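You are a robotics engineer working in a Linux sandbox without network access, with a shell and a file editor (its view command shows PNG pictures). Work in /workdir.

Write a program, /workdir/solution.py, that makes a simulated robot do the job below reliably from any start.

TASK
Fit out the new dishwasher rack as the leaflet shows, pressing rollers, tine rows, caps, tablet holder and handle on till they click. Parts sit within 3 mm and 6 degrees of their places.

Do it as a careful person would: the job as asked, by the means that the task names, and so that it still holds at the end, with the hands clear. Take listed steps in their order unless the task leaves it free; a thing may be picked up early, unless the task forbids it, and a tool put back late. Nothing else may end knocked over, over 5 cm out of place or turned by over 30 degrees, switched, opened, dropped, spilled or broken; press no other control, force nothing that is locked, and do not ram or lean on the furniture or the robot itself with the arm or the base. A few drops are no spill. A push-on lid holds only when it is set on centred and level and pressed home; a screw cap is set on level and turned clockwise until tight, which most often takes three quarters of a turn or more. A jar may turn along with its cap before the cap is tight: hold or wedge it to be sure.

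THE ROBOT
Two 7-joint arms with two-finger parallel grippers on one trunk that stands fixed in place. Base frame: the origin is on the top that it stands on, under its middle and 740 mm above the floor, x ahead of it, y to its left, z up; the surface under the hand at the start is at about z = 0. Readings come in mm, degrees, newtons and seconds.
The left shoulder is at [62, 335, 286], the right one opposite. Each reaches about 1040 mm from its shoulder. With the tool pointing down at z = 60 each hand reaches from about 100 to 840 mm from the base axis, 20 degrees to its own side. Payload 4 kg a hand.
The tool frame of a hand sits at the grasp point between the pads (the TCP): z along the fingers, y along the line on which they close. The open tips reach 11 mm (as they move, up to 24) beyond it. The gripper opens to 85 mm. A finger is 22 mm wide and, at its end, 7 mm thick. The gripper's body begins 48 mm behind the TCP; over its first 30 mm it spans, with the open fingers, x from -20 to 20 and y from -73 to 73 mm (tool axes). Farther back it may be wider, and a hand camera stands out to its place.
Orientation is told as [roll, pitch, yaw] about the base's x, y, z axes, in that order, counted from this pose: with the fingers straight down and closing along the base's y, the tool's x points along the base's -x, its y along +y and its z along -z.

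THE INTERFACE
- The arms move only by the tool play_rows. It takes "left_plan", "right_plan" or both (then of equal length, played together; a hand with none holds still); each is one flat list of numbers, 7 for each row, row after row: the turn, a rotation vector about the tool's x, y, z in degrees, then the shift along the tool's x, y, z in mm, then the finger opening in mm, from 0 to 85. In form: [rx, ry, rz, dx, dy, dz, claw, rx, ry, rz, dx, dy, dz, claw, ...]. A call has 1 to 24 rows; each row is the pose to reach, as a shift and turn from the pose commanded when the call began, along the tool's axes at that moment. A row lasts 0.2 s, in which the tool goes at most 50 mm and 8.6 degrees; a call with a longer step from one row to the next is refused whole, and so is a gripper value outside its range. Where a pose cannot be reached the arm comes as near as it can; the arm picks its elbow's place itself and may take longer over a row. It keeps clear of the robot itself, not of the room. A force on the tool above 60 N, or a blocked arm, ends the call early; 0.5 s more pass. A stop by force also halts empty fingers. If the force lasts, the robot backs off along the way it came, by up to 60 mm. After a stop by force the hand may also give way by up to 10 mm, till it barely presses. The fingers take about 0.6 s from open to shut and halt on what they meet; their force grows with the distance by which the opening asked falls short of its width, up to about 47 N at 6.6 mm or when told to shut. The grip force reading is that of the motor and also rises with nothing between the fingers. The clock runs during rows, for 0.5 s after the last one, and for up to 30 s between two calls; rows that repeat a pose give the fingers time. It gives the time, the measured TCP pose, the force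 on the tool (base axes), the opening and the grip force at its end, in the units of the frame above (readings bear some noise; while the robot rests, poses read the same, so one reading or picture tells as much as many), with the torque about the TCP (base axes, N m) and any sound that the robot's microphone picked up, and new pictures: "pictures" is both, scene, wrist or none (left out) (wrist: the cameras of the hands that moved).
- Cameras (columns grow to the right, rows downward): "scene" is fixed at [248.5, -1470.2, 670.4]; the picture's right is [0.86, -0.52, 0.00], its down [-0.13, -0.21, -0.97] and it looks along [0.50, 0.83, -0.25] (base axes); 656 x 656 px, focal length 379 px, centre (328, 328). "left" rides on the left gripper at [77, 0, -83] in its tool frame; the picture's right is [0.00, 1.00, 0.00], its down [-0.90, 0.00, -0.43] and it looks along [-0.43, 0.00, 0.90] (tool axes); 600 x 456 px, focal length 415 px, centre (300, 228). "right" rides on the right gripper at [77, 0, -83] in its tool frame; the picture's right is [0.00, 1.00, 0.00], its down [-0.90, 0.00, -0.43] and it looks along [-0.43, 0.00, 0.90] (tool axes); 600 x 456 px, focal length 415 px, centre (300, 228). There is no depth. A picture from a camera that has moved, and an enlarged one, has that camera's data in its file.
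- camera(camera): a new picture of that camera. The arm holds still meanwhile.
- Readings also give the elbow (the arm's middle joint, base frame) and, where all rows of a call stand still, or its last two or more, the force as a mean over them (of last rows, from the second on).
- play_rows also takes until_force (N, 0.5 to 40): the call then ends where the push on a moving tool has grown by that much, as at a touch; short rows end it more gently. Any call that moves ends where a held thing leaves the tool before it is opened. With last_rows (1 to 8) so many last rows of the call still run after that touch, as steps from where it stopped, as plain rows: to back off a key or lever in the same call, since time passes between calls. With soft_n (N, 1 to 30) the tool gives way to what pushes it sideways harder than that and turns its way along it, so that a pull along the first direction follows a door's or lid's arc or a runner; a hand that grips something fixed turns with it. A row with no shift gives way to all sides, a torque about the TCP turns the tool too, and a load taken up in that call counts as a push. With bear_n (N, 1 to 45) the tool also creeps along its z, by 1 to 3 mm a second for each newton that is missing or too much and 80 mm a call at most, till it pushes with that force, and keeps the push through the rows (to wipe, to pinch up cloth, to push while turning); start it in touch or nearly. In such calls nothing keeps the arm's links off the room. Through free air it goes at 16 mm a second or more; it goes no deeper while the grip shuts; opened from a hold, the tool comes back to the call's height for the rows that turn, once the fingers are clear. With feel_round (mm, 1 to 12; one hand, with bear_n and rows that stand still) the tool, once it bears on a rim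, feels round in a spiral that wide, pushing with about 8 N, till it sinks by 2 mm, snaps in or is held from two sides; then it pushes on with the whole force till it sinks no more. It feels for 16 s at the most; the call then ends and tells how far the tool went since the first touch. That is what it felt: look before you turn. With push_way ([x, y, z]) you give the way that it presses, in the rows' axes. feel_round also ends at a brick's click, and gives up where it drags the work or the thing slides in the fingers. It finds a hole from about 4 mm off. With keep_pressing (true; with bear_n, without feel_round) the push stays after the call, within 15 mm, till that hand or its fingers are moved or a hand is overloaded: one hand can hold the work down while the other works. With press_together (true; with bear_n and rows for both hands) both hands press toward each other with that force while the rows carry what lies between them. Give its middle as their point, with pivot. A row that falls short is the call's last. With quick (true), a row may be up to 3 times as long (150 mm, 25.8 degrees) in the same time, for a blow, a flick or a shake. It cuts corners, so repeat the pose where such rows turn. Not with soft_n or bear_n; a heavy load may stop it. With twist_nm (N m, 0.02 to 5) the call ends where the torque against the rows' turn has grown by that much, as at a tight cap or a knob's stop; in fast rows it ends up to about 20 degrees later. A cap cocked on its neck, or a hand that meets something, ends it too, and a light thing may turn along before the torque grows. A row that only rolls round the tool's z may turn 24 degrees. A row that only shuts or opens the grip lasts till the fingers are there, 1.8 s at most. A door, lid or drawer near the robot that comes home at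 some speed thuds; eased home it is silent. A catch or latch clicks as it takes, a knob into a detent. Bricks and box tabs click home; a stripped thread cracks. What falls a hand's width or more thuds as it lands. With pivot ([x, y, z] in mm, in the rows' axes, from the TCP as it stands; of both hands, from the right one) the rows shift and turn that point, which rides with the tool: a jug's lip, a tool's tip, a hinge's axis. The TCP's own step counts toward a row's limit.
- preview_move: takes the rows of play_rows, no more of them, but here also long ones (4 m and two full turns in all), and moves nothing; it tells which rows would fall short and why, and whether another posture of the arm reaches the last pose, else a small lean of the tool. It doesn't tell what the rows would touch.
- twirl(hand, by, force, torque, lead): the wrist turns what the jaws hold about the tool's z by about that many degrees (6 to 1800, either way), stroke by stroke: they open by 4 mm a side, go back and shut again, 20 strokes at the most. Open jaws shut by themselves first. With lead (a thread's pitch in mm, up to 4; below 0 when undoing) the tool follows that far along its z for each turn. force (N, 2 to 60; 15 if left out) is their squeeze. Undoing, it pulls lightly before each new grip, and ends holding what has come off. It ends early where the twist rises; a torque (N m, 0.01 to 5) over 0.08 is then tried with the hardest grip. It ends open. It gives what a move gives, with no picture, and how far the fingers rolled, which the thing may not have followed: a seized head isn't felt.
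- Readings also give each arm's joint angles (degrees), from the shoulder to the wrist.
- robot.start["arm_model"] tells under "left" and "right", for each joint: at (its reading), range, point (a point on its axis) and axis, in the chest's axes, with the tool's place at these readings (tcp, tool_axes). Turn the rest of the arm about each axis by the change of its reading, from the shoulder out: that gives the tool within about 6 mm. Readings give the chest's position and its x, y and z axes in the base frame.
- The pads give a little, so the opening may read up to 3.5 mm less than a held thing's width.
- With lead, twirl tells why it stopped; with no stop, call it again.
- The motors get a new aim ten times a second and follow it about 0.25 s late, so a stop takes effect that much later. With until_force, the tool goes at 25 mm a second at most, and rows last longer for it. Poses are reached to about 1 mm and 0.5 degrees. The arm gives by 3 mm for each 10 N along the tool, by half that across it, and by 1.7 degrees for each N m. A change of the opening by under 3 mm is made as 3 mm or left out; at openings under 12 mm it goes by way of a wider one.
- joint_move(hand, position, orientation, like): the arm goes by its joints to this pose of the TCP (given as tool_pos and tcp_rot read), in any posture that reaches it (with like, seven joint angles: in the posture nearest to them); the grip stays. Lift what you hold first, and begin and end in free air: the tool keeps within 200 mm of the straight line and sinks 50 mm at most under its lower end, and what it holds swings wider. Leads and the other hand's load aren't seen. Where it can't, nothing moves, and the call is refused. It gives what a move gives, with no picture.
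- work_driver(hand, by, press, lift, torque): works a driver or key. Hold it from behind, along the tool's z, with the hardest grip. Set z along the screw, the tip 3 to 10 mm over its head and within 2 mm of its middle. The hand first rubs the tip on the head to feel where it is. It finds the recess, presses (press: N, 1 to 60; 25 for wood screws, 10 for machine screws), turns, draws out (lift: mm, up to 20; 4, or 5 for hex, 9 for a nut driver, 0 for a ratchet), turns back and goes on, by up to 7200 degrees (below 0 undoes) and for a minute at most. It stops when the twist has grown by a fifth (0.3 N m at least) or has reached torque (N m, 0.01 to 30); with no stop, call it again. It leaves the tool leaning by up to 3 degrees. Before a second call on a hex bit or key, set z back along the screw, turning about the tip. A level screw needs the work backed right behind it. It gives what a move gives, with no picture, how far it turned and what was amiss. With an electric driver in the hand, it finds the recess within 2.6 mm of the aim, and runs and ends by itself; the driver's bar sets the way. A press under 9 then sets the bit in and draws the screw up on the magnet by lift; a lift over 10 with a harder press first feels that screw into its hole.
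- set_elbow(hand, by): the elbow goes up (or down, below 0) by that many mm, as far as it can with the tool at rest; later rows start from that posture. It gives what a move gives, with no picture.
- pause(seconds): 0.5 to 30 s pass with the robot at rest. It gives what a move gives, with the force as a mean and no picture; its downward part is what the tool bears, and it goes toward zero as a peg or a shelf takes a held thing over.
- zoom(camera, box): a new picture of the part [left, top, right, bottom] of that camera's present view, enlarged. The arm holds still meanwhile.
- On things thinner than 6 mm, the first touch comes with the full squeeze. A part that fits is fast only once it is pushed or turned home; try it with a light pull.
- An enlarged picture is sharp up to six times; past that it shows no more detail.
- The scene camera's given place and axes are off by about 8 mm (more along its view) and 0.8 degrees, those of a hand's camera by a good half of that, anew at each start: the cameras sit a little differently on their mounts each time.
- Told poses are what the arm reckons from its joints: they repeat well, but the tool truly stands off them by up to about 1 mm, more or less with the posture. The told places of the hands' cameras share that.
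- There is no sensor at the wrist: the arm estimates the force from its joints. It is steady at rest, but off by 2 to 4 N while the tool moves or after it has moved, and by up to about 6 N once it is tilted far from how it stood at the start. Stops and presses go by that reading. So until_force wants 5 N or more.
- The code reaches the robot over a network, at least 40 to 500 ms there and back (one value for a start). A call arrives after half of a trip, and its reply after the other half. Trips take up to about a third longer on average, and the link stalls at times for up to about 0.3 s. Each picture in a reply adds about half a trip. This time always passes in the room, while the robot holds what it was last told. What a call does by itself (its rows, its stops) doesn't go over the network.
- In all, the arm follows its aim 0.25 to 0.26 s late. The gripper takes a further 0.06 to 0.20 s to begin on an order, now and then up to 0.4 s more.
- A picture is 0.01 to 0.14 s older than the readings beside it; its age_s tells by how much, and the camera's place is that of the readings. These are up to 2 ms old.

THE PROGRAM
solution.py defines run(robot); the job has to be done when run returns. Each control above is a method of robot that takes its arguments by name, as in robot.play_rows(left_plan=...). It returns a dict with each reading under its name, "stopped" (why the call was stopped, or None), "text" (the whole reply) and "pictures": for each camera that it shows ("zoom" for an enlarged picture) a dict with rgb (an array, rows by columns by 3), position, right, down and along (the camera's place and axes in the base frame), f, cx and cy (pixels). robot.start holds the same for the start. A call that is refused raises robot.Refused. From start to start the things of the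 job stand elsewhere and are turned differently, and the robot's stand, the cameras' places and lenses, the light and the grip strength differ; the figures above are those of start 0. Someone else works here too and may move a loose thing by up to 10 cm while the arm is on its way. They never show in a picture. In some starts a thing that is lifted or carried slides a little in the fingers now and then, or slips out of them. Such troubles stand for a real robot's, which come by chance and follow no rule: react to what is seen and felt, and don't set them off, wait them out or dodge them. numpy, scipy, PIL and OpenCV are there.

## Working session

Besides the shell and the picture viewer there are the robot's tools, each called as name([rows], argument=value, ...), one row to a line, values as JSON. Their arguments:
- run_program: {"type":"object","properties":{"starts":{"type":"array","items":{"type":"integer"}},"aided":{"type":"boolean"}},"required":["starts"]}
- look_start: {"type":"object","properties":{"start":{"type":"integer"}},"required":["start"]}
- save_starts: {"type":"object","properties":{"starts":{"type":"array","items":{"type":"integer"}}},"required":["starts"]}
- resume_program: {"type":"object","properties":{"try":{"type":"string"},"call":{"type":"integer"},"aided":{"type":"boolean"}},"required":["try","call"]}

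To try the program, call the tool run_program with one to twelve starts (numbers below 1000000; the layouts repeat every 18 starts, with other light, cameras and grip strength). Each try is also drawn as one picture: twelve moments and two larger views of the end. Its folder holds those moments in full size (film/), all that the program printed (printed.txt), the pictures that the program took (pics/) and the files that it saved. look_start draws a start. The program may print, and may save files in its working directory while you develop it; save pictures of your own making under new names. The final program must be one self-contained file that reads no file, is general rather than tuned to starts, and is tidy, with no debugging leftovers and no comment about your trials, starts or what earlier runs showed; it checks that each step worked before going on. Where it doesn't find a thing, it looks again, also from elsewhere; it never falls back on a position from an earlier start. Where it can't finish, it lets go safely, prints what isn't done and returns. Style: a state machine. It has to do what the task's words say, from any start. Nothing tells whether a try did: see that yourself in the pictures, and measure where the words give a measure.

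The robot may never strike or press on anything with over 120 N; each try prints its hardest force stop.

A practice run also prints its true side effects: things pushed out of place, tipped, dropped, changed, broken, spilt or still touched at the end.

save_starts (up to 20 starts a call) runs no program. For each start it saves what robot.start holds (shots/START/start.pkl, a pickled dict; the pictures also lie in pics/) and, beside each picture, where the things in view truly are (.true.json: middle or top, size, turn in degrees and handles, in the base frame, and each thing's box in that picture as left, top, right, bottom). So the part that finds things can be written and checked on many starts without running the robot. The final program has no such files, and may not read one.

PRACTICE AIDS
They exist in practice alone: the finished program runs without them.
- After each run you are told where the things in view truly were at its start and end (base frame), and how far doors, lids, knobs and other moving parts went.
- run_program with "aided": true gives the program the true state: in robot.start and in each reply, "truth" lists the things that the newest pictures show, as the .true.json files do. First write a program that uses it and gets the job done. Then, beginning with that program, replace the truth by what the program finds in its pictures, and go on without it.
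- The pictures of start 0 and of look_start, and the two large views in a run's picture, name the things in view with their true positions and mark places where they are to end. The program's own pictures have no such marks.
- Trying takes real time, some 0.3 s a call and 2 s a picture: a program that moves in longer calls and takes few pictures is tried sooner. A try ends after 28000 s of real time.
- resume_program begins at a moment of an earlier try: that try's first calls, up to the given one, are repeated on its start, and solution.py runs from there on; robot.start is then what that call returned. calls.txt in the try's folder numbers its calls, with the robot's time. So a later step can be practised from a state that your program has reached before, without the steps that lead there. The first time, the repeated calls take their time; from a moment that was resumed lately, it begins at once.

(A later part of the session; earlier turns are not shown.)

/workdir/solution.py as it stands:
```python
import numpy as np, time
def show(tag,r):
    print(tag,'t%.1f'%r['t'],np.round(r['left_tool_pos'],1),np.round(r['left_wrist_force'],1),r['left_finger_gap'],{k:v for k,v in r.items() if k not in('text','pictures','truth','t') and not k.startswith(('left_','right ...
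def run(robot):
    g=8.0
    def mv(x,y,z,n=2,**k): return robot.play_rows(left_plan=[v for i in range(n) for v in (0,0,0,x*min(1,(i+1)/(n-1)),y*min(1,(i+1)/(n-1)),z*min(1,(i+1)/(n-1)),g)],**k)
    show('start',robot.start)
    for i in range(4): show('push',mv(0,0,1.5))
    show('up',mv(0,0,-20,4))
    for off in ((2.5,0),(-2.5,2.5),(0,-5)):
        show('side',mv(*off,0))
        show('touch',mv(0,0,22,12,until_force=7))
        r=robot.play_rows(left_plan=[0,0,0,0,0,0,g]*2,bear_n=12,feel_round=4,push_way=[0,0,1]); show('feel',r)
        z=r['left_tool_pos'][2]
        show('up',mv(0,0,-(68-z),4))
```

```bash
cd /workdir && ls -la && wc -l src/* dev/* && cat build.sh && cat src/00* 2>/dev/null; cat src/10_geometry.py
```

```text
total 48
drwxr-xr-x 10 agent agent 4096 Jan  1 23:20 .
drwxr-xr-x 22 root  root  4096 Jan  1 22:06 ..
drwxr-xr-x  2 agent agent 4096 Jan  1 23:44 __pycache__
-rwxr-xr-x  1 agent agent  223 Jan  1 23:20 build.sh
drwxr-xr-x  2 agent agent 4096 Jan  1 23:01 data
drwxr-xr-x  2 agent agent 4096 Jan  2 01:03 dev
drwxr-xr-x  2 agent agent 4096 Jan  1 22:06 pics
drwxr-xr-x 36 agent agent 4096 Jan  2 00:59 runs
drwxr-xr-x 20 agent agent 4096 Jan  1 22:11 shots
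-rw-r--r--  1 agent agent  891 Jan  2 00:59 solution.py
drwxr-xr-x  2 agent agent 4096 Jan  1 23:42 src
drwxr-xr-x  3 agent agent 4096 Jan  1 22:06 start0
   266 src/10_geometry.py
   201 src/20_models.py
   306 src/30_vision.py
    72 src/35_finding.py
   135 src/38_kinds.py
   176 src/40_scene.py
    89 src/50_arm.py
   231 src/60_planning.py
    95 src/70_hand.py
   367 src/80_job.py
    65 dev/arm0.py
   115 dev/base.py
    17 dev/c1.py
    34 dev/c2.py
    13 dev/d1.py
     9 dev/d2.py
    17 dev/d3.py
     6 dev/d4.py
    72 dev/debug.py
    23 dev/e1.py
    61 dev/e2.py
    35 dev/e3.py
    79 dev/f1.py
    12 dev/f2.py
    40 dev/f3.py
    30 dev/f4.py
    18 dev/g1.py
    10 dev/h1.py
    25 dev/h2.py
     4 dev/k1.py
     4 dev/lg.sh
    40 dev/lib.py
    29 dev/p1.py
    58 dev/shapefit.py
    77 dev/shapes_p.py
    12 dev/show.py
     3 dev/sub.py
     4 dev/sum.sh
     9 dev/t1.py
    19 dev/t2.py
    44 dev/t3.py
    28 dev/util.py
    16 dev/v1.py
    10 dev/why.py
  2976 total
#!/bin/bash
cd /workdir
if [ "$1" = final ]; then cat src/*.py > solution.py; else cat src/*.py dev/debug.py > solution.py; [ -n "$1" ] && echo "$1" >> solution.py; fi
python3 -m py_compile solution.py && wc -l solution.py
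"""Fits out a dishwasher rack with the left arm, as a state machine.

The hand camera finds the rack and the parts by matching their outlines to models of them. A grasp
planner turns each part upright, sets it on its pegs and presses it home, in the leaflet's order.
Lengths are in mm, angles in degrees, forces in N; a pose is a 4 x 4 matrix.
"""
import copy
import functools
import itertools
import math

import cv2
import numpy as np
from scipy.ndimage import maximum_filter1d
from scipy.spatial.transform import Rotation

X, Y, Z = np.eye(3)


# ---------------------------------------------------------------- geometry

def unit(v):
    v = np.asarray(v, float)
    return v / np.maximum(np.linalg.norm(v, axis=-1, keepdims=True), 1e-9)


def norm(v):
    return float(np.linalg.norm(v))


def turn(axis, degrees=None):
    """The rotation about an axis; without an angle, the axis is a rotation vector in radians."""
    v = np.asarray(axis, float) if degrees is None else unit(axis) * math.radians(degrees)
    return cv2.Rodrigues(v)[0]


def turn_vector(rotation):
    return Rotation.from_matrix(rotation).as_rotvec()


def angle_between(a, b):
    return math.degrees(math.acos(np.clip(unit(a) @ unit(b), -1, 1)))


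def turn_onto(a, b):
    """The shortest rotation that takes direction a to direction b."""
    axis = np.cross(a, b)
    if norm(axis) < 1e-6:
        axis = frame_along(a)[:, 0]
    return turn(axis, angle_between(a, b))


def frame_along(axis):
    z = unit(axis)
    x = unit(np.cross(Y if abs(z[1]) < 0.9 else Z, z))
    return np.column_stack([x, np.cross(z, x), z])


def pose(position=(0, 0, 0), rotation=None):
    m = np.eye(4)
    m[:3, 3] = position
    if rotation is not None:
        m[:3, :3] = rotation
    return m


def inverse(m):
    return pose(-m[:3, :3].T @ m[:3, 3], m[:3, :3].T)


def apply(m, points):
    return np.asarray(points, float) @ m[:3, :3].T + m[:3, 3]


def placed(poses, points):
    """The points as each of many poses puts them."""
    return points @ poses[:, :3, :3].transpose(0, 2, 1).astype(np.float32) + poses[:, None, :3, 3].astype(np.float32)


def shifted(m, by):
    return pose(by) @ m


def nudged(m, step):
    """A pose after a shift and a turn about its own origin, both along the outer frame's axes."""
    return pose(m[:3, 3] + step[:3], turn(step[3:]) @ m[:3, :3])


def difference(a, b):
    """The step that takes pose b to pose a."""
    return np.r_[a[:3, 3] - b[:3, 3], turn_vector(a[:3, :3] @ b[:3, :3].T)]


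def apart(a, b):
    """The distance and the angle between two poses."""
    step = difference(a, b)
    return norm(step[:3]), math.degrees(norm(step[3:]))


def heading(v):
    return math.degrees(math.atan2(v[1], v[0]))


def spaced(low, high, spacing, least=1):
    n = max(least, round((high - low) / spacing))
    return low + (np.arange(n) + 0.5) * (high - low) / n


class Shape:
    """A rigid thing made of boxes and turned pieces, with points along each edge that a camera may see."""

    def __init__(self, colour, spacing=2.0):
        self.colour, self.spacing = colour, spacing
        self.solids, self.steps, self.edges, self.marks, self.dots = [], [], [], [], []

    def add_solid(self, is_round, centre, axes, half):
        self.solids.append((is_round, centre, axes, half))
        self.steps.append(1.5 * self.spacing)

    def add_edge(self, points, tangent, face_a, face_b, radius=0.0, side=0.0):
        rows = np.zeros((len(points), 15))
        rows[:, 0:3], rows[:, 3:6], rows[:, 6:9], rows[:, 9:12] = points, tangent, face_a, face_b
        rows[:, 12:] = radius, side, len(self.solids) - 1
        self.edges.append(rows)

    def box(self, centre, size, bevel=0.0, axes=np.eye(3), corner=None):
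        """A box; its edges are rounded by bevel, those along its z by corner."""
        centre, half = np.asarray(centre, float), np.asarray(size, float) / 2
        corner = bevel if corner is None else corner
        self.add_solid(False, centre, axes, half)
        for k in range(3):
            i, j = (k + 1) % 3, (k + 2) % 3
            radius, inset = (corner, bevel) if k == 2 else (bevel, corner)
            along = spaced(inset - half[k], half[k] - inset, self.spacing)
            for si, sj in itertools.product((-1, 1), repeat=2):
                a, b = si * axes[:, i], sj * axes[:, j]
                middle = centre + a * (half[i] - radius) + b * (half[j] - radius)
                self.add_edge(middle + along[:, None] * axes[:, k], axes[:, k], a, b, radius)

    def circle(self, centre, axis, radius, face_a=(0, 1), face_b=(0, 1)):
        """A round edge; its faces' normals are given by their radial and axial parts."""
        axes = frame_along(axis)
        a = spaced(0, 2 * math.pi, self.spacing / radius, 12)
        out = np.outer(np.cos(a), axes[:, 0]) + np.outer(np.sin(a), axes[:, 1])
        faces = [f[0] * out + f[1] * axes[:, 2] for f in (face_a, face_b)]
        self.add_edge(np.asarray(centre) + radius * out, np.cross(axes[:, 2], out), *faces)

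    def rod(self, start, end, radius):
        start, end = np.asarray(start, float), np.asarray(end, float)
        length, axis = norm(end - start), unit(end - start)
        self.add_solid(True, (start + end) / 2, frame_along(axis), np.array([radius, radius, length / 2]))
        self.flanks(start, axis, 0, length, radius)

    def flanks(self, start, axis, low, high, radius):
        points = start + spaced(low, high, self.spacing, 3)[:, None] * axis
        for side in (-1, 1):
            self.add_edge(points, axis, 0, 0, radius, side)

    def post(self, foot, radius, height, chamfer=0.0, axis=Z, foot_chamfer=0.0):
        """A cylinder, with a chamfer at its head and at its foot."""
        foot = np.asarray(foot, float)
        self.add_solid(True, foot + axis * height / 2, frame_along(axis), np.array([radius, radius, height / 2]))
        self.flanks(foot, axis, foot_chamfer, height - chamfer, radius)
        for end, way, cut in ((foot, -axis, foot_chamfer), (foot + axis * height, axis, chamfer)):
            if cut:
                self.circle(end - way * cut, way, radius, (1, 0), (0.7071, 0.7071))
                self.circle(end, way, radius - cut, (0.7071, 0.7071), (0, 1))
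            else:
                self.circle(end, way, radius, (1, 0), (0, 1))

    def mark(self, centre, normal, radius):
        """A hole in a face, which looks darker than the face round it."""
        self.marks.append((np.asarray(centre, float), np.asarray(normal, float), radius))

    def dot(self, centre, normal, radius):
        """A bright disc on a dark face."""
        self.dots.append(len(self.solids))
        self.add_solid(True, np.asarray(centre, float), frame_along(normal), np.array([radius, radius, 0.2]))
        self.circle(centre, normal, radius, (0.01, 1), (0.01, -1))

    def finish(self, blocks=None):
        """Ends the building; blocks is a shape that stands for this one as an obstacle."""
        table = np.vstack(self.edges)
        self.point, self.tangent, self.face_a, self.face_b = (table[:, k:k + 3] for k in (0, 3, 6, 9))
        self.radius, self.side, self.piece = table[:, 12], table[:, 13], table[:, 14].astype(int)
        self.round, self.centre, self.axes, self.half = (np.array(v) for v in zip(*self.solids))
        self.skin = np.vstack([self.surface(k) for k in range(len(self.solids))])
        self.corners = np.array([self.hull(k) for k in range(len(self.solids))])
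        self.blocks = self.corners if blocks is None else blocks.finish().corners
        self.middle, self.size = (self.skin.min(0) + self.skin.max(0)) / 2, np.ptp(self.skin, axis=0)
        self.reach = np.linalg.norm(self.skin - self.middle, axis=1).max()
        return self

    def hull(self, k):
        """Thirty-two points that span one piece."""
        a = spaced(0, 2 * math.pi, math.pi / 8)
        ring = np.column_stack([np.cos(a), np.sin(a)])
        ring = ring if self.round[k] else np.sign(ring)
        points = np.vstack([np.column_stack([ring, np.full(16, z)]) for z in (-1, 1)])
        return (points * self.half[k]) @ self.axes[k].T + self.centre[k]

    def surface(self, k):
        """Points all over one piece."""
        half, step = self.half[k], self.steps[k]
        ticks = [np.linspace(-h, h, max(2, round(2 * h / step) + 1)) for h in half]
        if self.round[k]:
            a = spaced(0, 2 * math.pi, step / half[0], 6)
            ring = np.column_stack([np.cos(a), np.sin(a), 0 * a]) * half[0]
            points = [ring + z * Z for z in ticks[2]]
            points += [ring * r / half[0] + z * Z for r in np.arange(half[0] - step, 0, -step) for z in ticks[2][[0, -1]]]
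            points = np.vstack(points)
        else:
            points = np.stack(np.meshgrid(*ticks), -1).reshape(-1, 3)
            points = points[(np.abs(points) > half - 1e-6).any(1)]
        return points @ self.axes[k].T + self.centre[k]

    def distance(self, points):
        """How far points lie outside the shape; below zero inside."""
        local = np.abs((points[None] - self.centre[:, None]) @ self.axes)
        local[self.round, :, 0] = np.hypot(local[self.round, :, 0], local[self.round, :, 1])
        local[self.round, :, 1] = -1e3
        over = local - self.half[:, None]
        return (np.linalg.norm(np.maximum(over, 0), axis=2) + np.minimum(over.max(2), 0)).min(0)

    def room(self, points, most):
        """The distances of an array of points, as far as they are less than most."""
        near = (np.abs(points - self.middle) < self.size / 2 + most).all(-1)
        room = np.full(near.shape, float(most))
        room[near] = np.minimum(self.distance(points[near]), most)
        return room

    def entries(self, eye, points, shrink=0.0):
        """Where the rays from the eye enter each piece, with 1 at the points and infinity for a miss."""
        o = ((eye - self.centre)[:, None] @ self.axes).astype(np.float32)
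        d = (points - eye).astype(np.float32)[None] @ self.axes.astype(np.float32)
        d[np.abs(d) < 1e-6] = 1e-6
        half = (self.half[:, None] - shrink).astype(np.float32)
        middle, wide = -o / d, np.abs(half / d)
        near, far = middle - wide, middle + wide
        if self.round.any():
            ro, rd = o[self.round], d[self.round]
            a = rd[..., 0] ** 2 + rd[..., 1] ** 2
            middle = -(ro[..., 0] * rd[..., 0] + ro[..., 1] * rd[..., 1]) / a
            miss = (ro[..., 0] + middle * rd[..., 0]) ** 2 + (ro[..., 1] + middle * rd[..., 1]) ** 2
            wide = (half[self.round][..., 0] ** 2 - miss) / a
            wide = np.sign(wide) * np.sqrt(np.abs(wide))
            near[self.round, :, 0], far[self.round, :, 0] = middle - wide, middle + wide
        near = np.maximum(np.maximum(near[..., 0], near[..., 1]), near[..., 2])
        far = np.minimum(np.minimum(far[..., 0], far[..., 1]), far[..., 2])
        return np.where((near < far) & (far > 0), near, np.inf)

    def edge_points(self, eye, which=slice(None)):
        """The edge points as seen from the eye: places, outward directions, on a silhouette, on a crease."""
        point, tangent, radius = self.point[which], self.tangent[which], self.radius[which]
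        face_a, face_b, side = self.face_a[which], self.face_b[which], self.side[which]
        ray = eye - point
        across = ray - (ray * tangent).sum(1)[:, None] * tangent
        sine = np.minimum(radius / np.maximum(np.linalg.norm(across, axis=1), 1e-6), 1)[:, None]
        across = unit(across)
        out, between = np.cross(tangent, across), unit(face_a + face_b)
        out *= np.where(side != 0, side, np.where((out * between).sum(1) < 0, -1, 1))[:, None]
        sees_a, sees_b = (ray * face_a).sum(1) > radius, (ray * face_b).sum(1) > radius
        silhouette = (sees_a != sees_b) | (side != 0)
        crease = sees_a & sees_b & (radius < 1.3)
        offset = np.where(silhouette[:, None], np.sqrt(1 - sine ** 2) * out + sine * across, between)
        return point + radius[:, None] * offset, out, silhouette, crease
```

```bash
cd /workdir && cat src/20_models.py src/30_vision.py
```

```text
# ---------------------------------------------------------------- what the things look like

ROLLER_PEGS = [(x, y, 10) for x in (-152, 152) for y in (-66, 66)]
ROW_PLACES = [(-45, y, 10) for y in (-66, -22, 22, 66)]
PRONG_TOPS = [(-122 + 34 * k, 104, 88) for k in range(6)]
CUP_PEG, POCKET, HANDLE_PLACE = (92, -62, 10), (92, 36, 10), (0, -105, 52)
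TRAY_SIZE, TRAY_FLOOR, TRAY_RIM, TRAY_WALL = np.array([248.0, 308.0]), 4.0, 10.0, 4.0
LEAFLET_SIZE, LEAFLET_LEAN = (410.0, 294.0), 26.0
BENCH_AXES = turn(Z, 45)
BENCH_LOW, BENCH_HIGH = np.array([0.0, -350.0]), np.array([1300.0, 330.0])


def rack_shape():
    s = Shape("grey", 4.0)
    for x in (-107, 17):
        s.box((x, 0, 4.9), (13.7, 208, 9.8))
        for _, y, z in ROW_PLACES:
            s.post((x, y, z), 4, 9, 1)
    for x, y, z in ROLLER_PEGS:
        inner, outer = (126, 160) if x > 0 else (-113.8, -160)
        s.box(((inner + outer) / 2, y, 5), (abs(outer - inner), 14, 10))
        s.post((x, y, z), 4, 10, 1)
    s.box((93, 0, 5), (66, 208, 10))
    s.post(CUP_PEG, 5, 8, 1)
    s.box((0, -105, 48), (90, 14, 8))
    for side in (-1, 1):
        s.box((POCKET[0] + side * 30.85, POCKET[1], 14), (3.2, 108.4, 8))
        s.box((POCKET[0], POCKET[1] + side * 52.6, 14), (58.5, 3.2, 8))
        s.post(np.add(HANDLE_PLACE, side * 34 * X), 4, 9, 1)
        s.rod((-126, side * 104, 48), (126, side * 104, 48), 2.1)
        s.rod((side * 132, -98, 48), (side * 132, 98, 48), 2.1)
    for x, y, z in PRONG_TOPS:
        s.post((x, y, 48), 3, z - 48, 0.8)
    for y in (-88, -44, 0, 44, 88):
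        s.rod((-122, y, 5.6), (60, y, 5.6), 1.7)
    for x in (-77.6, -44.6, -11.6, 45.2):
        s.rod((x, -96, 5.6), (x, 96, 5.6), 1.7)
    blocks = copy.deepcopy(s)
    for side in (-1, 1):
        blocks.box((0, side * 101, 25), (266, 10, 50))
        blocks.box((side * 128.5, 0, 25), (11, 210, 50))
    return s.finish(blocks)


def tray_shape():
    s = Shape("green", 8.0)
    s.box((0, 0, TRAY_RIM / 2), (*TRAY_SIZE, TRAY_RIM), 2.5, corner=11)
    blocks = Shape("green", 40.0)
    blocks.box((0, 0, TRAY_FLOOR / 2), (*TRAY_SIZE, TRAY_FLOOR))
    for side in (-1, 1):
        x, y = side * (TRAY_SIZE - TRAY_WALL) / 2
        blocks.box((x, 0, TRAY_RIM / 2), (TRAY_WALL, TRAY_SIZE[1], TRAY_RIM))
        blocks.box((0, y, TRAY_RIM / 2), (TRAY_SIZE[0], TRAY_WALL, TRAY_RIM))
    return s.finish(blocks)


def leaflet_shape():
    """The board, which leans back from its foot along the x axis, toward y."""
    s = Shape("white", 12.0)
    axes = turn(X, -LEAFLET_LEAN)
    s.box(axes @ (0, 1.5, LEAFLET_SIZE[1] / 2), (LEAFLET_SIZE[0], 3, LEAFLET_SIZE[1]), axes=axes)
    blocks = Shape("white", 60.0)
    for _, y, z in spaced(0, LEAFLET_SIZE[1] + 10, 15)[:, None] * axes[:, 2]:
        blocks.box((0, y + 52, z / 2), (LEAFLET_SIZE[0] + 10, 120, z))
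    return s.finish(blocks)


def robot_feet_shape():
    s = Shape("white", 12.0)
    s.post((60, 330, 0), 50, 340)
    s.post((60, -330, 0), 50, 340)
    s.post((0, 0, 0), 70, 170)
    return s.finish()


def roller_shape():
    s = Shape("black", 1.5)
    s.post((0, 0, 7), 8.5, 26, 2)
    for side in (-1, 1):
        s.post((-7, side * 22, 12), 12, 14, 0.8, X, 0.8)
        s.box((0, side * 10, 13.5), (7, 6, 9))
        for face in (-X, X):
            s.dot(7.4 * face + (0, side * 22, 12), face, 4.3)
    return s.finish()


def row_shape():
    s = Shape("white", 2.0)
    s.box((0, 0, 6.5), (112, 14, 13), 0.8)
    s.box((0, 0, 23.25), (26, 12, 24.5), 1.2)
    for side in (-1, 1):
        s.post((side * 62, 0, 0), 8.5, 15, 2)
        s.mark((side * 62, 0, 0), -Z, 5.0)
        for x, z in ((26, 13), (44, 13), (62, 14.9)):
            s.post((side * x, 0, z), 2.25, 52 - z, 0.7)
    return s.finish()


def cap_shape():
    s = Shape("red", 1.5)
    s.post((0, 0, 0), 7, 19, 2)
    s.mark((0, 0, 0), -Z, 4.0)
    return s.finish()


def cup_shape():
    s = Shape("orange", 2.0)
    s.post((0, 0, 0), 19, 27.7)
    s.circle((0, 0, 27.7), Z, 15.6)
    s.mark((0, 0, 27.7), Z, 15.6)
    return s.finish()


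def basket_shape():
    s = Shape("blue", 3.0)
    s.box((0, 0, 31), (56, 100, 62), 0.8, corner=4)
    s.mark((0, 0, 62), Z, 25.0)
    return s.finish()


def divider_shape():
    s = Shape("yellow", 3.0)
    s.box((0, 0, 27.5), (3, 91, 55), 0.5)
    s.box((0, 0, 27.5), (47, 3, 55), 0.5)
    s.post((0, 0, 53), 8, 29, 2)
    return s.finish()


def handle_shape():
    s = Shape("teal", 2.0)
    s.box((0, 0, 10), (56, 12, 20), 1.2)
    for side in (-1, 1):
        s.post((side * 34, 0, 0), 8.5, 22, 2)
        s.mark((side * 34, 0, 0), -Z, 5.0)
    return s.finish()


OPEN, PAD_WIDTH, PAD_LENGTH, PAD_THICKNESS = 85.0, 22.0, 37.5, 7.3


def finger_tip(gap):
    """How far the fingers reach beyond the TCP: they swing forward as they close."""
    return math.sqrt(57.5 ** 2 - (gap / 2 - 5.6) ** 2) - 34.0


@functools.cache
def finger_shape(gap):
    """The fingers in the tool frame: the pads first, then what backs them, then their links."""
    s = Shape("black", 2.5)
    tip, inside = finger_tip(gap), gap / 2

    def link(side, start, end, width, thickness):
        start, end = np.array([0, side * start[0], start[1]]), np.array([0, side * end[0], end[1]])
        along = unit(end - start)
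        s.box((start + end) / 2, (width, thickness, norm(end - start)), axes=np.column_stack([X, np.cross(along, X), along]))

    for side in (-1, 1):
        s.box((0, side * (inside + PAD_THICKNESS / 2), tip - PAD_LENGTH / 2), (PAD_WIDTH, PAD_THICKNESS, PAD_LENGTH))
    for side in (-1, 1):
        link(side, (inside + 5.5, tip - 7.5), (inside + 11, tip - 13.5), 14, 5)
        link(side, (inside + 9.5, tip - 12), (inside + 9.5, tip - 40), 15, 7)
    s.spacing = 7.0
    for side in (-1, 1):
        link(side, (inside + 3, tip - 46), (inside + 31, tip - 47), 28, 15)
        link(side, (inside + 24, tip - 45), (59, -78 - 0.15 * gap), 28, 14)
        link(side, (inside + 8, tip - 41), (13, -82), 38, 12)
    return s.finish()


@functools.cache
def finger_points(gap):
    """Points on the fingers that stand for them in a test for room, the tips first, and the slack round each."""
    shape = finger_shape(gap)
    edges = shape.point[shape.piece < 6]
    pads = edges[np.abs(edges[:, 1]) < gap / 2 + 0.1]
    close = np.vstack([edges, pads + np.sign(pads[:, 1:2]) * Y * PAD_THICKNESS / 2])
    points = np.vstack([close, *(shape.surface(k) for k in range(6, len(shape.solids)))])
    slack = np.where(np.arange(len(points)) < len(close), 0.0, 1.5)
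    order = [k for k in np.argsort(-points[:, 2]) if k < len(close) or points[k, 2] > -85]
    return points[order].astype(np.float32), slack[order].astype(np.float32)


def palm_shape():
    """The rest of the hand: the gripper's body, the camera on its stalk, the block opposite, and the wrist."""
    s = Shape("black", 9.0)
    s.box((0, 0, -76), (42, 56, 56))
    s.box((0, 0, -87), (42, 130, 36))
    s.box((82.5, 0, -94.5), (26, 26, 26), axes=turn(Y, -25.5))
    s.rod((75, 0, -102), (36, 0, -120), 6)
    s.box((-41, 0, -100), (26, 34, 36))
    s.spacing = 13.0
    s.box((55, 0, -148), (46, 60, 24))
    s.rod((0, 0, -98), (0, 0, -150), 39)
    s.rod((0, 0, -150), (0, 0, -330), 47)
    return s.finish()


RACK, TRAY, LEAFLET, ROBOT_FEET = rack_shape(), tray_shape(), leaflet_shape(), robot_feet_shape()
PALM_POINTS = palm_shape().skin.astype(np.float32)


# ---------------------------------------------------------------- seeing

def ramp(v, low, high):
    return np.clip((v - low) / (high - low), 0, 1)


# For each colour: the ranges of log(red / green), log(green / blue) and brightness, each with soft ends.
ANY = (-999, -998, 998, 999)
COLOURS = {
    "grey": ((-0.14, -0.07, 0.06, 0.11), (-0.25, -0.15, 0.03, 0.10), (30, 60, 998, 999)),
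    "white": ((-0.13, -0.06, 0.06, 0.10), (-0.12, -0.05, 0.07, 0.13), (70, 125, 998, 999)),
    "black": ((-0.14, -0.08, 0.08, 0.13), (-0.28, -0.19, 0.07, 0.11), (-2, -1, 90, 170)),
    "red": ((0.30, 0.55, 9, 10), (-0.3, -0.15, 0.20, 0.32), ANY),
    "orange": ((0.22, 0.36, 0.95, 1.1), (0.18, 0.30, 9, 10), ANY),
    "yellow": ((-0.15, -0.03, 0.24, 0.34), (0.32, 0.48, 9, 10), ANY),
    "teal": ((-9, -8, -0.40, -0.27), (-0.2, -0.08, 0.12, 0.2), ANY),
    "blue": (ANY, (-9, -8, -0.28, -0.14), ANY),
    "green": ((-0.42, -0.32, -0.06, 0.0), (0.02, 0.08, 0.3, 0.4), ANY),
    "wood": ((0.02, 0.06, 0.32, 0.40), (0.06, 0.10, 0.42, 0.50), (60, 90, 998, 999)),
}
WOOD = np.array([172.0, 147.0, 118.0])


def likeness(rgb, colour):
    """From 0 to 1, how well each pixel suits a colour. Black may take on a tint from its surroundings."""
    red, green, blue = np.moveaxis(np.log(np.maximum(rgb, 0) + (40 if colour == "black" else 8)), -1, 0)
    suits = 1.0
    for value, (a, b, c, d) in zip((red - green, green - blue, rgb.mean(-1)), COLOURS[colour]):
        suits = suits * np.minimum(ramp(value, a, b), ramp(value, d, c))
    return suits


def on_bench(points):
    local = (points @ BENCH_AXES)[..., :2]
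    return ((local > BENCH_LOW) & (local < BENCH_HIGH)).all(-1)


def silhouette(hulls, size):
    """A picture, from 0 to 1, of convex pieces that are given by their pixels."""
    canvas = np.zeros((size[1], size[0]), np.uint8)
    for hull in np.round(np.clip(hulls, -2e4, 2e4) * 16).astype(np.int32):
        cv2.fillConvexPoly(canvas, cv2.convexHull(hull), 1, cv2.LINE_8, 4)
    return canvas.astype(np.float32)


def match_outline(evidence, stencil, blur):
    """At each place, how well the evidence fills the stencil and ends at its border: 1 is best."""
    kernel = stencil - cv2.GaussianBlur(stencil, (0, 0), blur)
    return cv2.matchTemplate(evidence, kernel / (kernel * stencil).sum(), cv2.TM_CCORR)


def hidden_from(eye, points, things):
    """Which points lie behind any of the things, each of which is a shape and its pose."""
    hidden, rays, grow = np.zeros(len(points), bool), unit(points - eye), 0.8
    for shape, place in things:
        back, middle = inverse(place), apply(place, shape.middle) - eye
        near = ~hidden & (np.linalg.norm(np.cross(rays, middle), axis=1) < shape.reach + grow)
        if near.any():
            hidden[near] = shape.entries(apply(back, eye), apply(back, points[near]), -grow).min(0) < 1
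    return hidden


def disc(radius):
    return cv2.getStructuringElement(cv2.MORPH_ELLIPSE, (2 * round(radius) + 1,) * 2)


class Camera:
    """The hand camera: its pose in the tool frame as told and as measured, its lens's scale and its colour cast."""

    def __init__(self, mount):
        self.told, self.mount = mount, mount
        self.lens, self.cast = 1.0, np.ones(3, np.float32)

    def balance(self, views):
        """Takes the colour cast from the bench's wood."""
        pixels = np.vstack([view.rgb[::4, ::4].reshape(-1, 3) for view in views])
        cast = np.median(pixels[likeness(pixels, "wood") > 0.5], 0) / WOOD
        self.cast = (cast / cast.mean()).astype(np.float32)


def picture_pose(picture):
    axes = np.column_stack([picture["right"], picture["down"], picture["along"]])
    return pose(picture["position"], Rotation.from_matrix(axes).as_matrix())


class View:
    """One picture, with the pose of the tool that it was taken from, and the fingers and their load in front."""

    def __init__(self, picture, camera, gap, held=None):
        self.camera = camera
        self.told = self.tool = picture_pose(picture) @ inverse(camera.told)
        self.rgb = cv2.GaussianBlur(picture["rgb"].astype(np.float32), (0, 0), 0.7)
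        self.focal, self.centre = picture["f"], np.array([picture["cx"], picture["cy"]]) - 0.5
        self.size = np.array(self.rgb.shape[1::-1])
        self.foreground = [Body("fingers", finger_shape(round(gap)), np.eye(4), in_hand=True)] + ([held] if held else [])

    @property
    def f(self):
        return self.focal * self.camera.lens

    def eye(self):
        return self.tool @ self.camera.mount

    def place(self, body):
        return self.tool @ body.pose if body.in_hand else body.pose

    def project(self, points):
        local = apply(inverse(self.eye()), points)
        depth = np.maximum(local[..., 2], 1.0)
        return local[..., :2] / depth[..., None] * self.f + self.centre, depth

    def inside(self, pixels, border=2):
        return ((pixels > border) & (pixels < self.size - 1 - border)).all(-1)

    def rays(self, pixels):
        flat = (np.asarray(pixels, float) - self.centre) / self.f
        return np.concatenate([flat, np.ones_like(flat[..., :1])], -1) @ self.eye()[:3, :3].T

    def on_level(self, pixels, height):
        """Where the rays through these pixels meet a level plane."""
        rays, origin = self.rays(pixels), self.eye()[:3, 3]
        return origin + rays * ((height - origin[2]) / np.minimum(rays[..., 2:], -1e-3))

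    def colours(self, pixels):
        """The colours, freed of the cast, at a 2-d array of pixels."""
        found = cv2.remap(self.rgb, pixels.astype(np.float32), None, cv2.INTER_LINEAR, borderMode=cv2.BORDER_REPLICATE)
        return found / self.camera.cast

    def suits(self, colour):
        return likeness(self.rgb / self.camera.cast, colour).astype(np.float32)

    def covered(self, bodies, grow=0.0):
        """The pixels that the bodies take up, and those within so many pixels of them."""
        hulls = [self.project(apply(self.place(body), body.shape.corners)) for body in bodies]
        mask = silhouette([h for pixels, depth in hulls for h in pixels[depth.max(1) > 1]] or np.zeros((0, 1, 2)), self.size)
        return cv2.dilate(mask, disc(grow)) > 0

    def hidden(self, points, bodies):
        return hidden_from(self.eye()[:3, 3], points, [(body.shape, self.place(body)) for body in bodies])

    def shows(self, body, others):
        """The share of a body that lies in the picture with nothing before it."""
        points = apply(self.place(body), body.shape.skin[::max(1, len(body.shape.skin) // 60)])
        others = [other for other in [*others, *self.foreground] if other is not body]
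        return (self.inside(self.project(points)[0]) & ~self.hidden(points, others)).mean()

    def hollows(self, body, others):
        """For each of a body's holes that faces the camera: by what share it is darker than its rim."""
        place, found = self.place(body), []
        angles = spaced(0, 2 * math.pi, math.pi / 12)
        for centre, normal, radius in body.shape.marks:
            ring = np.column_stack([np.cos(angles), np.sin(angles)]) @ frame_along(normal)[:, :2].T
            points = apply(place, centre + np.array([0.3 * radius, 0.6 * radius, radius + 1.3])[:, None, None] * ring)
            pixels = self.project(points)[0]
            clear = self.inside(pixels) & ~self.hidden(points.reshape(-1, 3), [*others, *self.foreground]).reshape(3, -1)
            if clear.mean() > 0.6 and unit(self.eye()[:3, 3] - apply(place, centre)) @ place[:3, :3] @ normal > 0.3:
                light = np.where(clear, self.colours(pixels).sum(-1), np.nan)
                found.append(1 - np.nanmean(light[:2]) / np.nanmean(light[2]))
        return found


class Body:
    """A shape at a pose, in the base frame or in the hand. A fit holds it near its anchor, by its spread."""

    def __init__(self, kind, shape, where, spread=None, in_hand=False):
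        self.kind, self.shape, self.in_hand = kind, shape, in_hand
        self.support, self.is_sure, self.setbacks, self.seat = 0.0, False, 0, None
        self.expect(where, spread)

    def expect(self, where, spread):
        self.pose = self.anchor = where
        self.spread = None if spread is None else np.r_[spread[:3], np.radians(spread[3:])]

    def middle(self):
        return apply(self.pose, self.shape.middle)

    def skin(self):
        return apply(self.pose, self.shape.skin)

    def distance(self, points):
        return self.shape.distance(apply(inverse(self.pose), points))


class Outline:
    """The edge points of a body that a view shows, and the picture's edges on the lines across them."""

    def __init__(self, view, body, others, reach):
        self.view, self.body, shape, place = view, body, body.shape, view.place(body)
        eye = apply(inverse(place), view.eye()[:3, 3])
        local, out, rim, crease = shape.edge_points(eye)
        ray = unit(local - eye)
        dotted = np.isin(shape.piece, shape.dots)
        shown = (rim | crease) & (np.abs((ray * shape.tangent).sum(1)) < 0.95) & ~(dotted & ((ray * shape.face_a).sum(1) > -0.3))
        index = np.flatnonzero(shown & view.inside(view.project(apply(place, local))[0], 4))
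        entries = shape.entries(eye, local[index], 0.15)
        entries[shape.piece[index], np.arange(len(index))] = np.inf
        index = index[entries.min(0) > 1]
        index = index[~view.hidden(apply(place, local[index]), [b for b in others if b is not body])]
        self.index, self.points = index, apply(place, local[index])
        beside = local[index] + (0.6 + 0.45 * shape.radius[index] * (shape.side[index] == 0))[:, None] * out[index]
        self.dotted = dotted[index]
        self.outer = rim[index] & np.isinf(shape.entries(eye, beside).min(0)) | self.dotted
        self.pixels, depth = view.project(self.points)
        self.scale = view.f / depth
        along, outward = (view.project(apply(place, local[index] + 0.1 * v[index]))[0] - self.pixels
                          for v in (shape.tangent, out))
        self.normal = unit(along[:, ::-1] * [1, -1])
        self.normal *= np.where((self.normal * outward).sum(1) < 0, -1, 1)[:, None]
        self.pull = (self.normal @ view.eye()[:3, :2].T
                     - ((self.pixels - view.centre) * self.normal).sum(1)[:, None] / view.f * view.eye()[:3, 2])
        self.pull *= self.scale[:, None]
        if len(index):
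            self.search(reach)

    def search(self, reach):
        """Finds the likeliest edges on each line: their offsets in pixels and their weights."""
        half = int(min(reach * np.median(self.scale), 90)) + 6
        line = self.pixels[:, None] + np.arange(-half, half + 1)[:, None] * self.normal[:, None]
        aside = 1.3 * self.normal[:, None, ::-1] * [1, -1]
        colour = sum(self.view.colours(line + k * aside) for k in (-1, 0, 1)) / 3
        level = np.sqrt(colour + 6)
        slope = np.zeros(colour.shape[:2])
        slope[:, 1:-1] = np.linalg.norm(level[:, 2:] - level[:, :-2], axis=2)
        own = np.where(self.dotted[:, None], ramp(colour.mean(2), 55, 110), likeness(colour, self.body.shape.colour))
        inner, beyond = np.maximum(np.roll(own, 2, 1), np.roll(own, 3, 1)), np.roll(own, -2, 1)
        fitting = np.where(self.outer[:, None], (0.15 + 0.85 * inner) * (1 - 0.65 * beyond), 0.02 + 0.5 * inner * beyond)
        before, after = np.roll(slope, 1, 1), np.roll(slope, -1, 1)
        weight = slope ** 2 / (slope ** 2 + 0.3) * fitting * (slope >= before) * (slope > after)
        weight[:, :2] = weight[:, -2:] = 0
        weight *= self.view.inside(line, 1)
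        offset = np.arange(-half, half + 1) + 0.5 * (after - before) / np.maximum(2 * slope - before - after, 1e-3)
        best = np.argsort(-weight, 1)[:, :5]
        self.offset, self.weight = np.take_along_axis(offset, best, 1), np.take_along_axis(weight, best, 1)

    def motion(self, centre, axes=np.eye(3)):
        """How far each point moves along its line for a step about this centre, along these axes."""
        return np.hstack([self.pull @ axes, np.cross(self.points - centre, self.pull) @ axes])

    def match(self, moved, width):
        """For points moved by so many pixels: the offset of the edge that each is drawn to, and how firmly."""
        width = np.maximum(width * self.scale, 0.8)
        share = self.weight * np.exp(-0.5 * ((self.offset - moved[:, None]) / width[:, None]) ** 2)
        total = share.sum(1)
        return (share * self.offset).sum(1) / (total + 1e-9), total / (total + 0.15) / np.maximum(width, 0.2 * self.scale) ** 2, total

    def backing(self, moved):
        """For each point of the outer outline, from 0 to 1, how plainly an edge lies there."""
        options = [np.minimum(self.match(moved + swell, 0.35)[2][self.outer] / 0.4, 1) for swell in (-0.5, 0, 0.5)]
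        return max(options, key=np.sum)


def fit(views, bodies, others=(), reaches=(3.0, 1.2, 0.6), calibrate=False):
    """Moves the bodies till their outlines lie on the pictures' edges, and notes the support that each has.

    Blur may swell or shrink a whole outline a little, which the fit allows for. With calibrate, the camera's
    mount and lens and the small errors of the arm at each view are found along with the bodies.
    """
    camera = views[0].camera
    mount, size = 6 * len(bodies), 6 * len(bodies) + (7 + 6 * len(views) if calibrate else 0)
    for reach in reaches:
        lines = []
        for v, view in enumerate(views):
            for b, body in enumerate(bodies):
                line = Outline(view, body, [*bodies, *others, *view.foreground], reach)
                if len(line.index) < 6:
                    continue
                rows, eye = np.zeros((len(line.index), size)), view.eye()
                axes = view.tool[:3, :3] if body.in_hand else np.eye(3)
                rows[:, 6 * b:6 * b + 6] = line.motion(view.place(body)[:3, 3], axes)
                if calibrate:
                    rows[:, mount:mount + 6] = -line.motion(eye[:3, 3], view.tool[:3, :3])
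                    rows[:, mount + 6 * v + 6:mount + 6 * v + 12] = -line.motion(view.tool[:3, 3])
                    rows[:, -1] = ((line.pixels - view.centre) * line.normal).sum(1)
                lines.append((line, rows))
        priors = [(difference(body.anchor, body.pose), body.spread) for body in bodies]
        if calibrate:
            priors.append((difference(camera.told, camera.mount), MOUNT_SPREAD))
            priors += [(difference(view.told, view.tool), ARM_SPREAD) for view in views]
            priors.append(([1 - camera.lens], [LENS_SPREAD]))
        home, firmness = np.concatenate([p[0] for p in priors]), np.concatenate([p[1] for p in priors]) ** -2.0
        step = np.zeros(size)
        for width in reach * np.array([0.6, 0.6, 0.45, 0.45, 0.3, 0.3, 0.2, 0.2]):
            normal, right = np.diag(firmness), firmness * home
            for line, rows in lines:
                target, firm, _ = line.match(rows @ step, width)
                firm = firm * min(1.0, 120 / len(firm))
                swell = firm * line.outer / math.sqrt((firm * line.outer).sum() + SWELL_SPREAD ** -2)
                normal = normal + rows.T @ (rows * firm[:, None]) - np.outer(swell @ rows, swell @ rows)
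                right = right + rows.T @ (firm * target) - (swell @ rows) * (swell @ target)
            step = np.linalg.solve(normal, right)
        for b, body in enumerate(bodies):
            body.pose = nudged(body.pose, step[6 * b:6 * b + 6])
            found = [line.backing(rows @ step) for line, rows in lines if line.body is body]
            found = np.concatenate(found + [np.zeros(3)])
            body.support, body.seen = float(found.mean()), len(found) - 3
        if calibrate:
            camera.mount, camera.lens = nudged(camera.mount, step[mount:mount + 6]), camera.lens + step[-1]
            for v, view in enumerate(views):
                view.tool = nudged(view.tool, step[mount + 6 * v + 6:mount + 6 * v + 12])


LENS_SPREAD, SWELL_SPREAD = 0.01, 0.4
MOUNT_SPREAD = np.r_[4.0, 4.0, 7.0, np.radians([0.6, 0.6, 0.6])]
ARM_SPREAD = np.r_[0.4, 0.4, 0.4, np.radians([0.06, 0.06, 0.06])]
```

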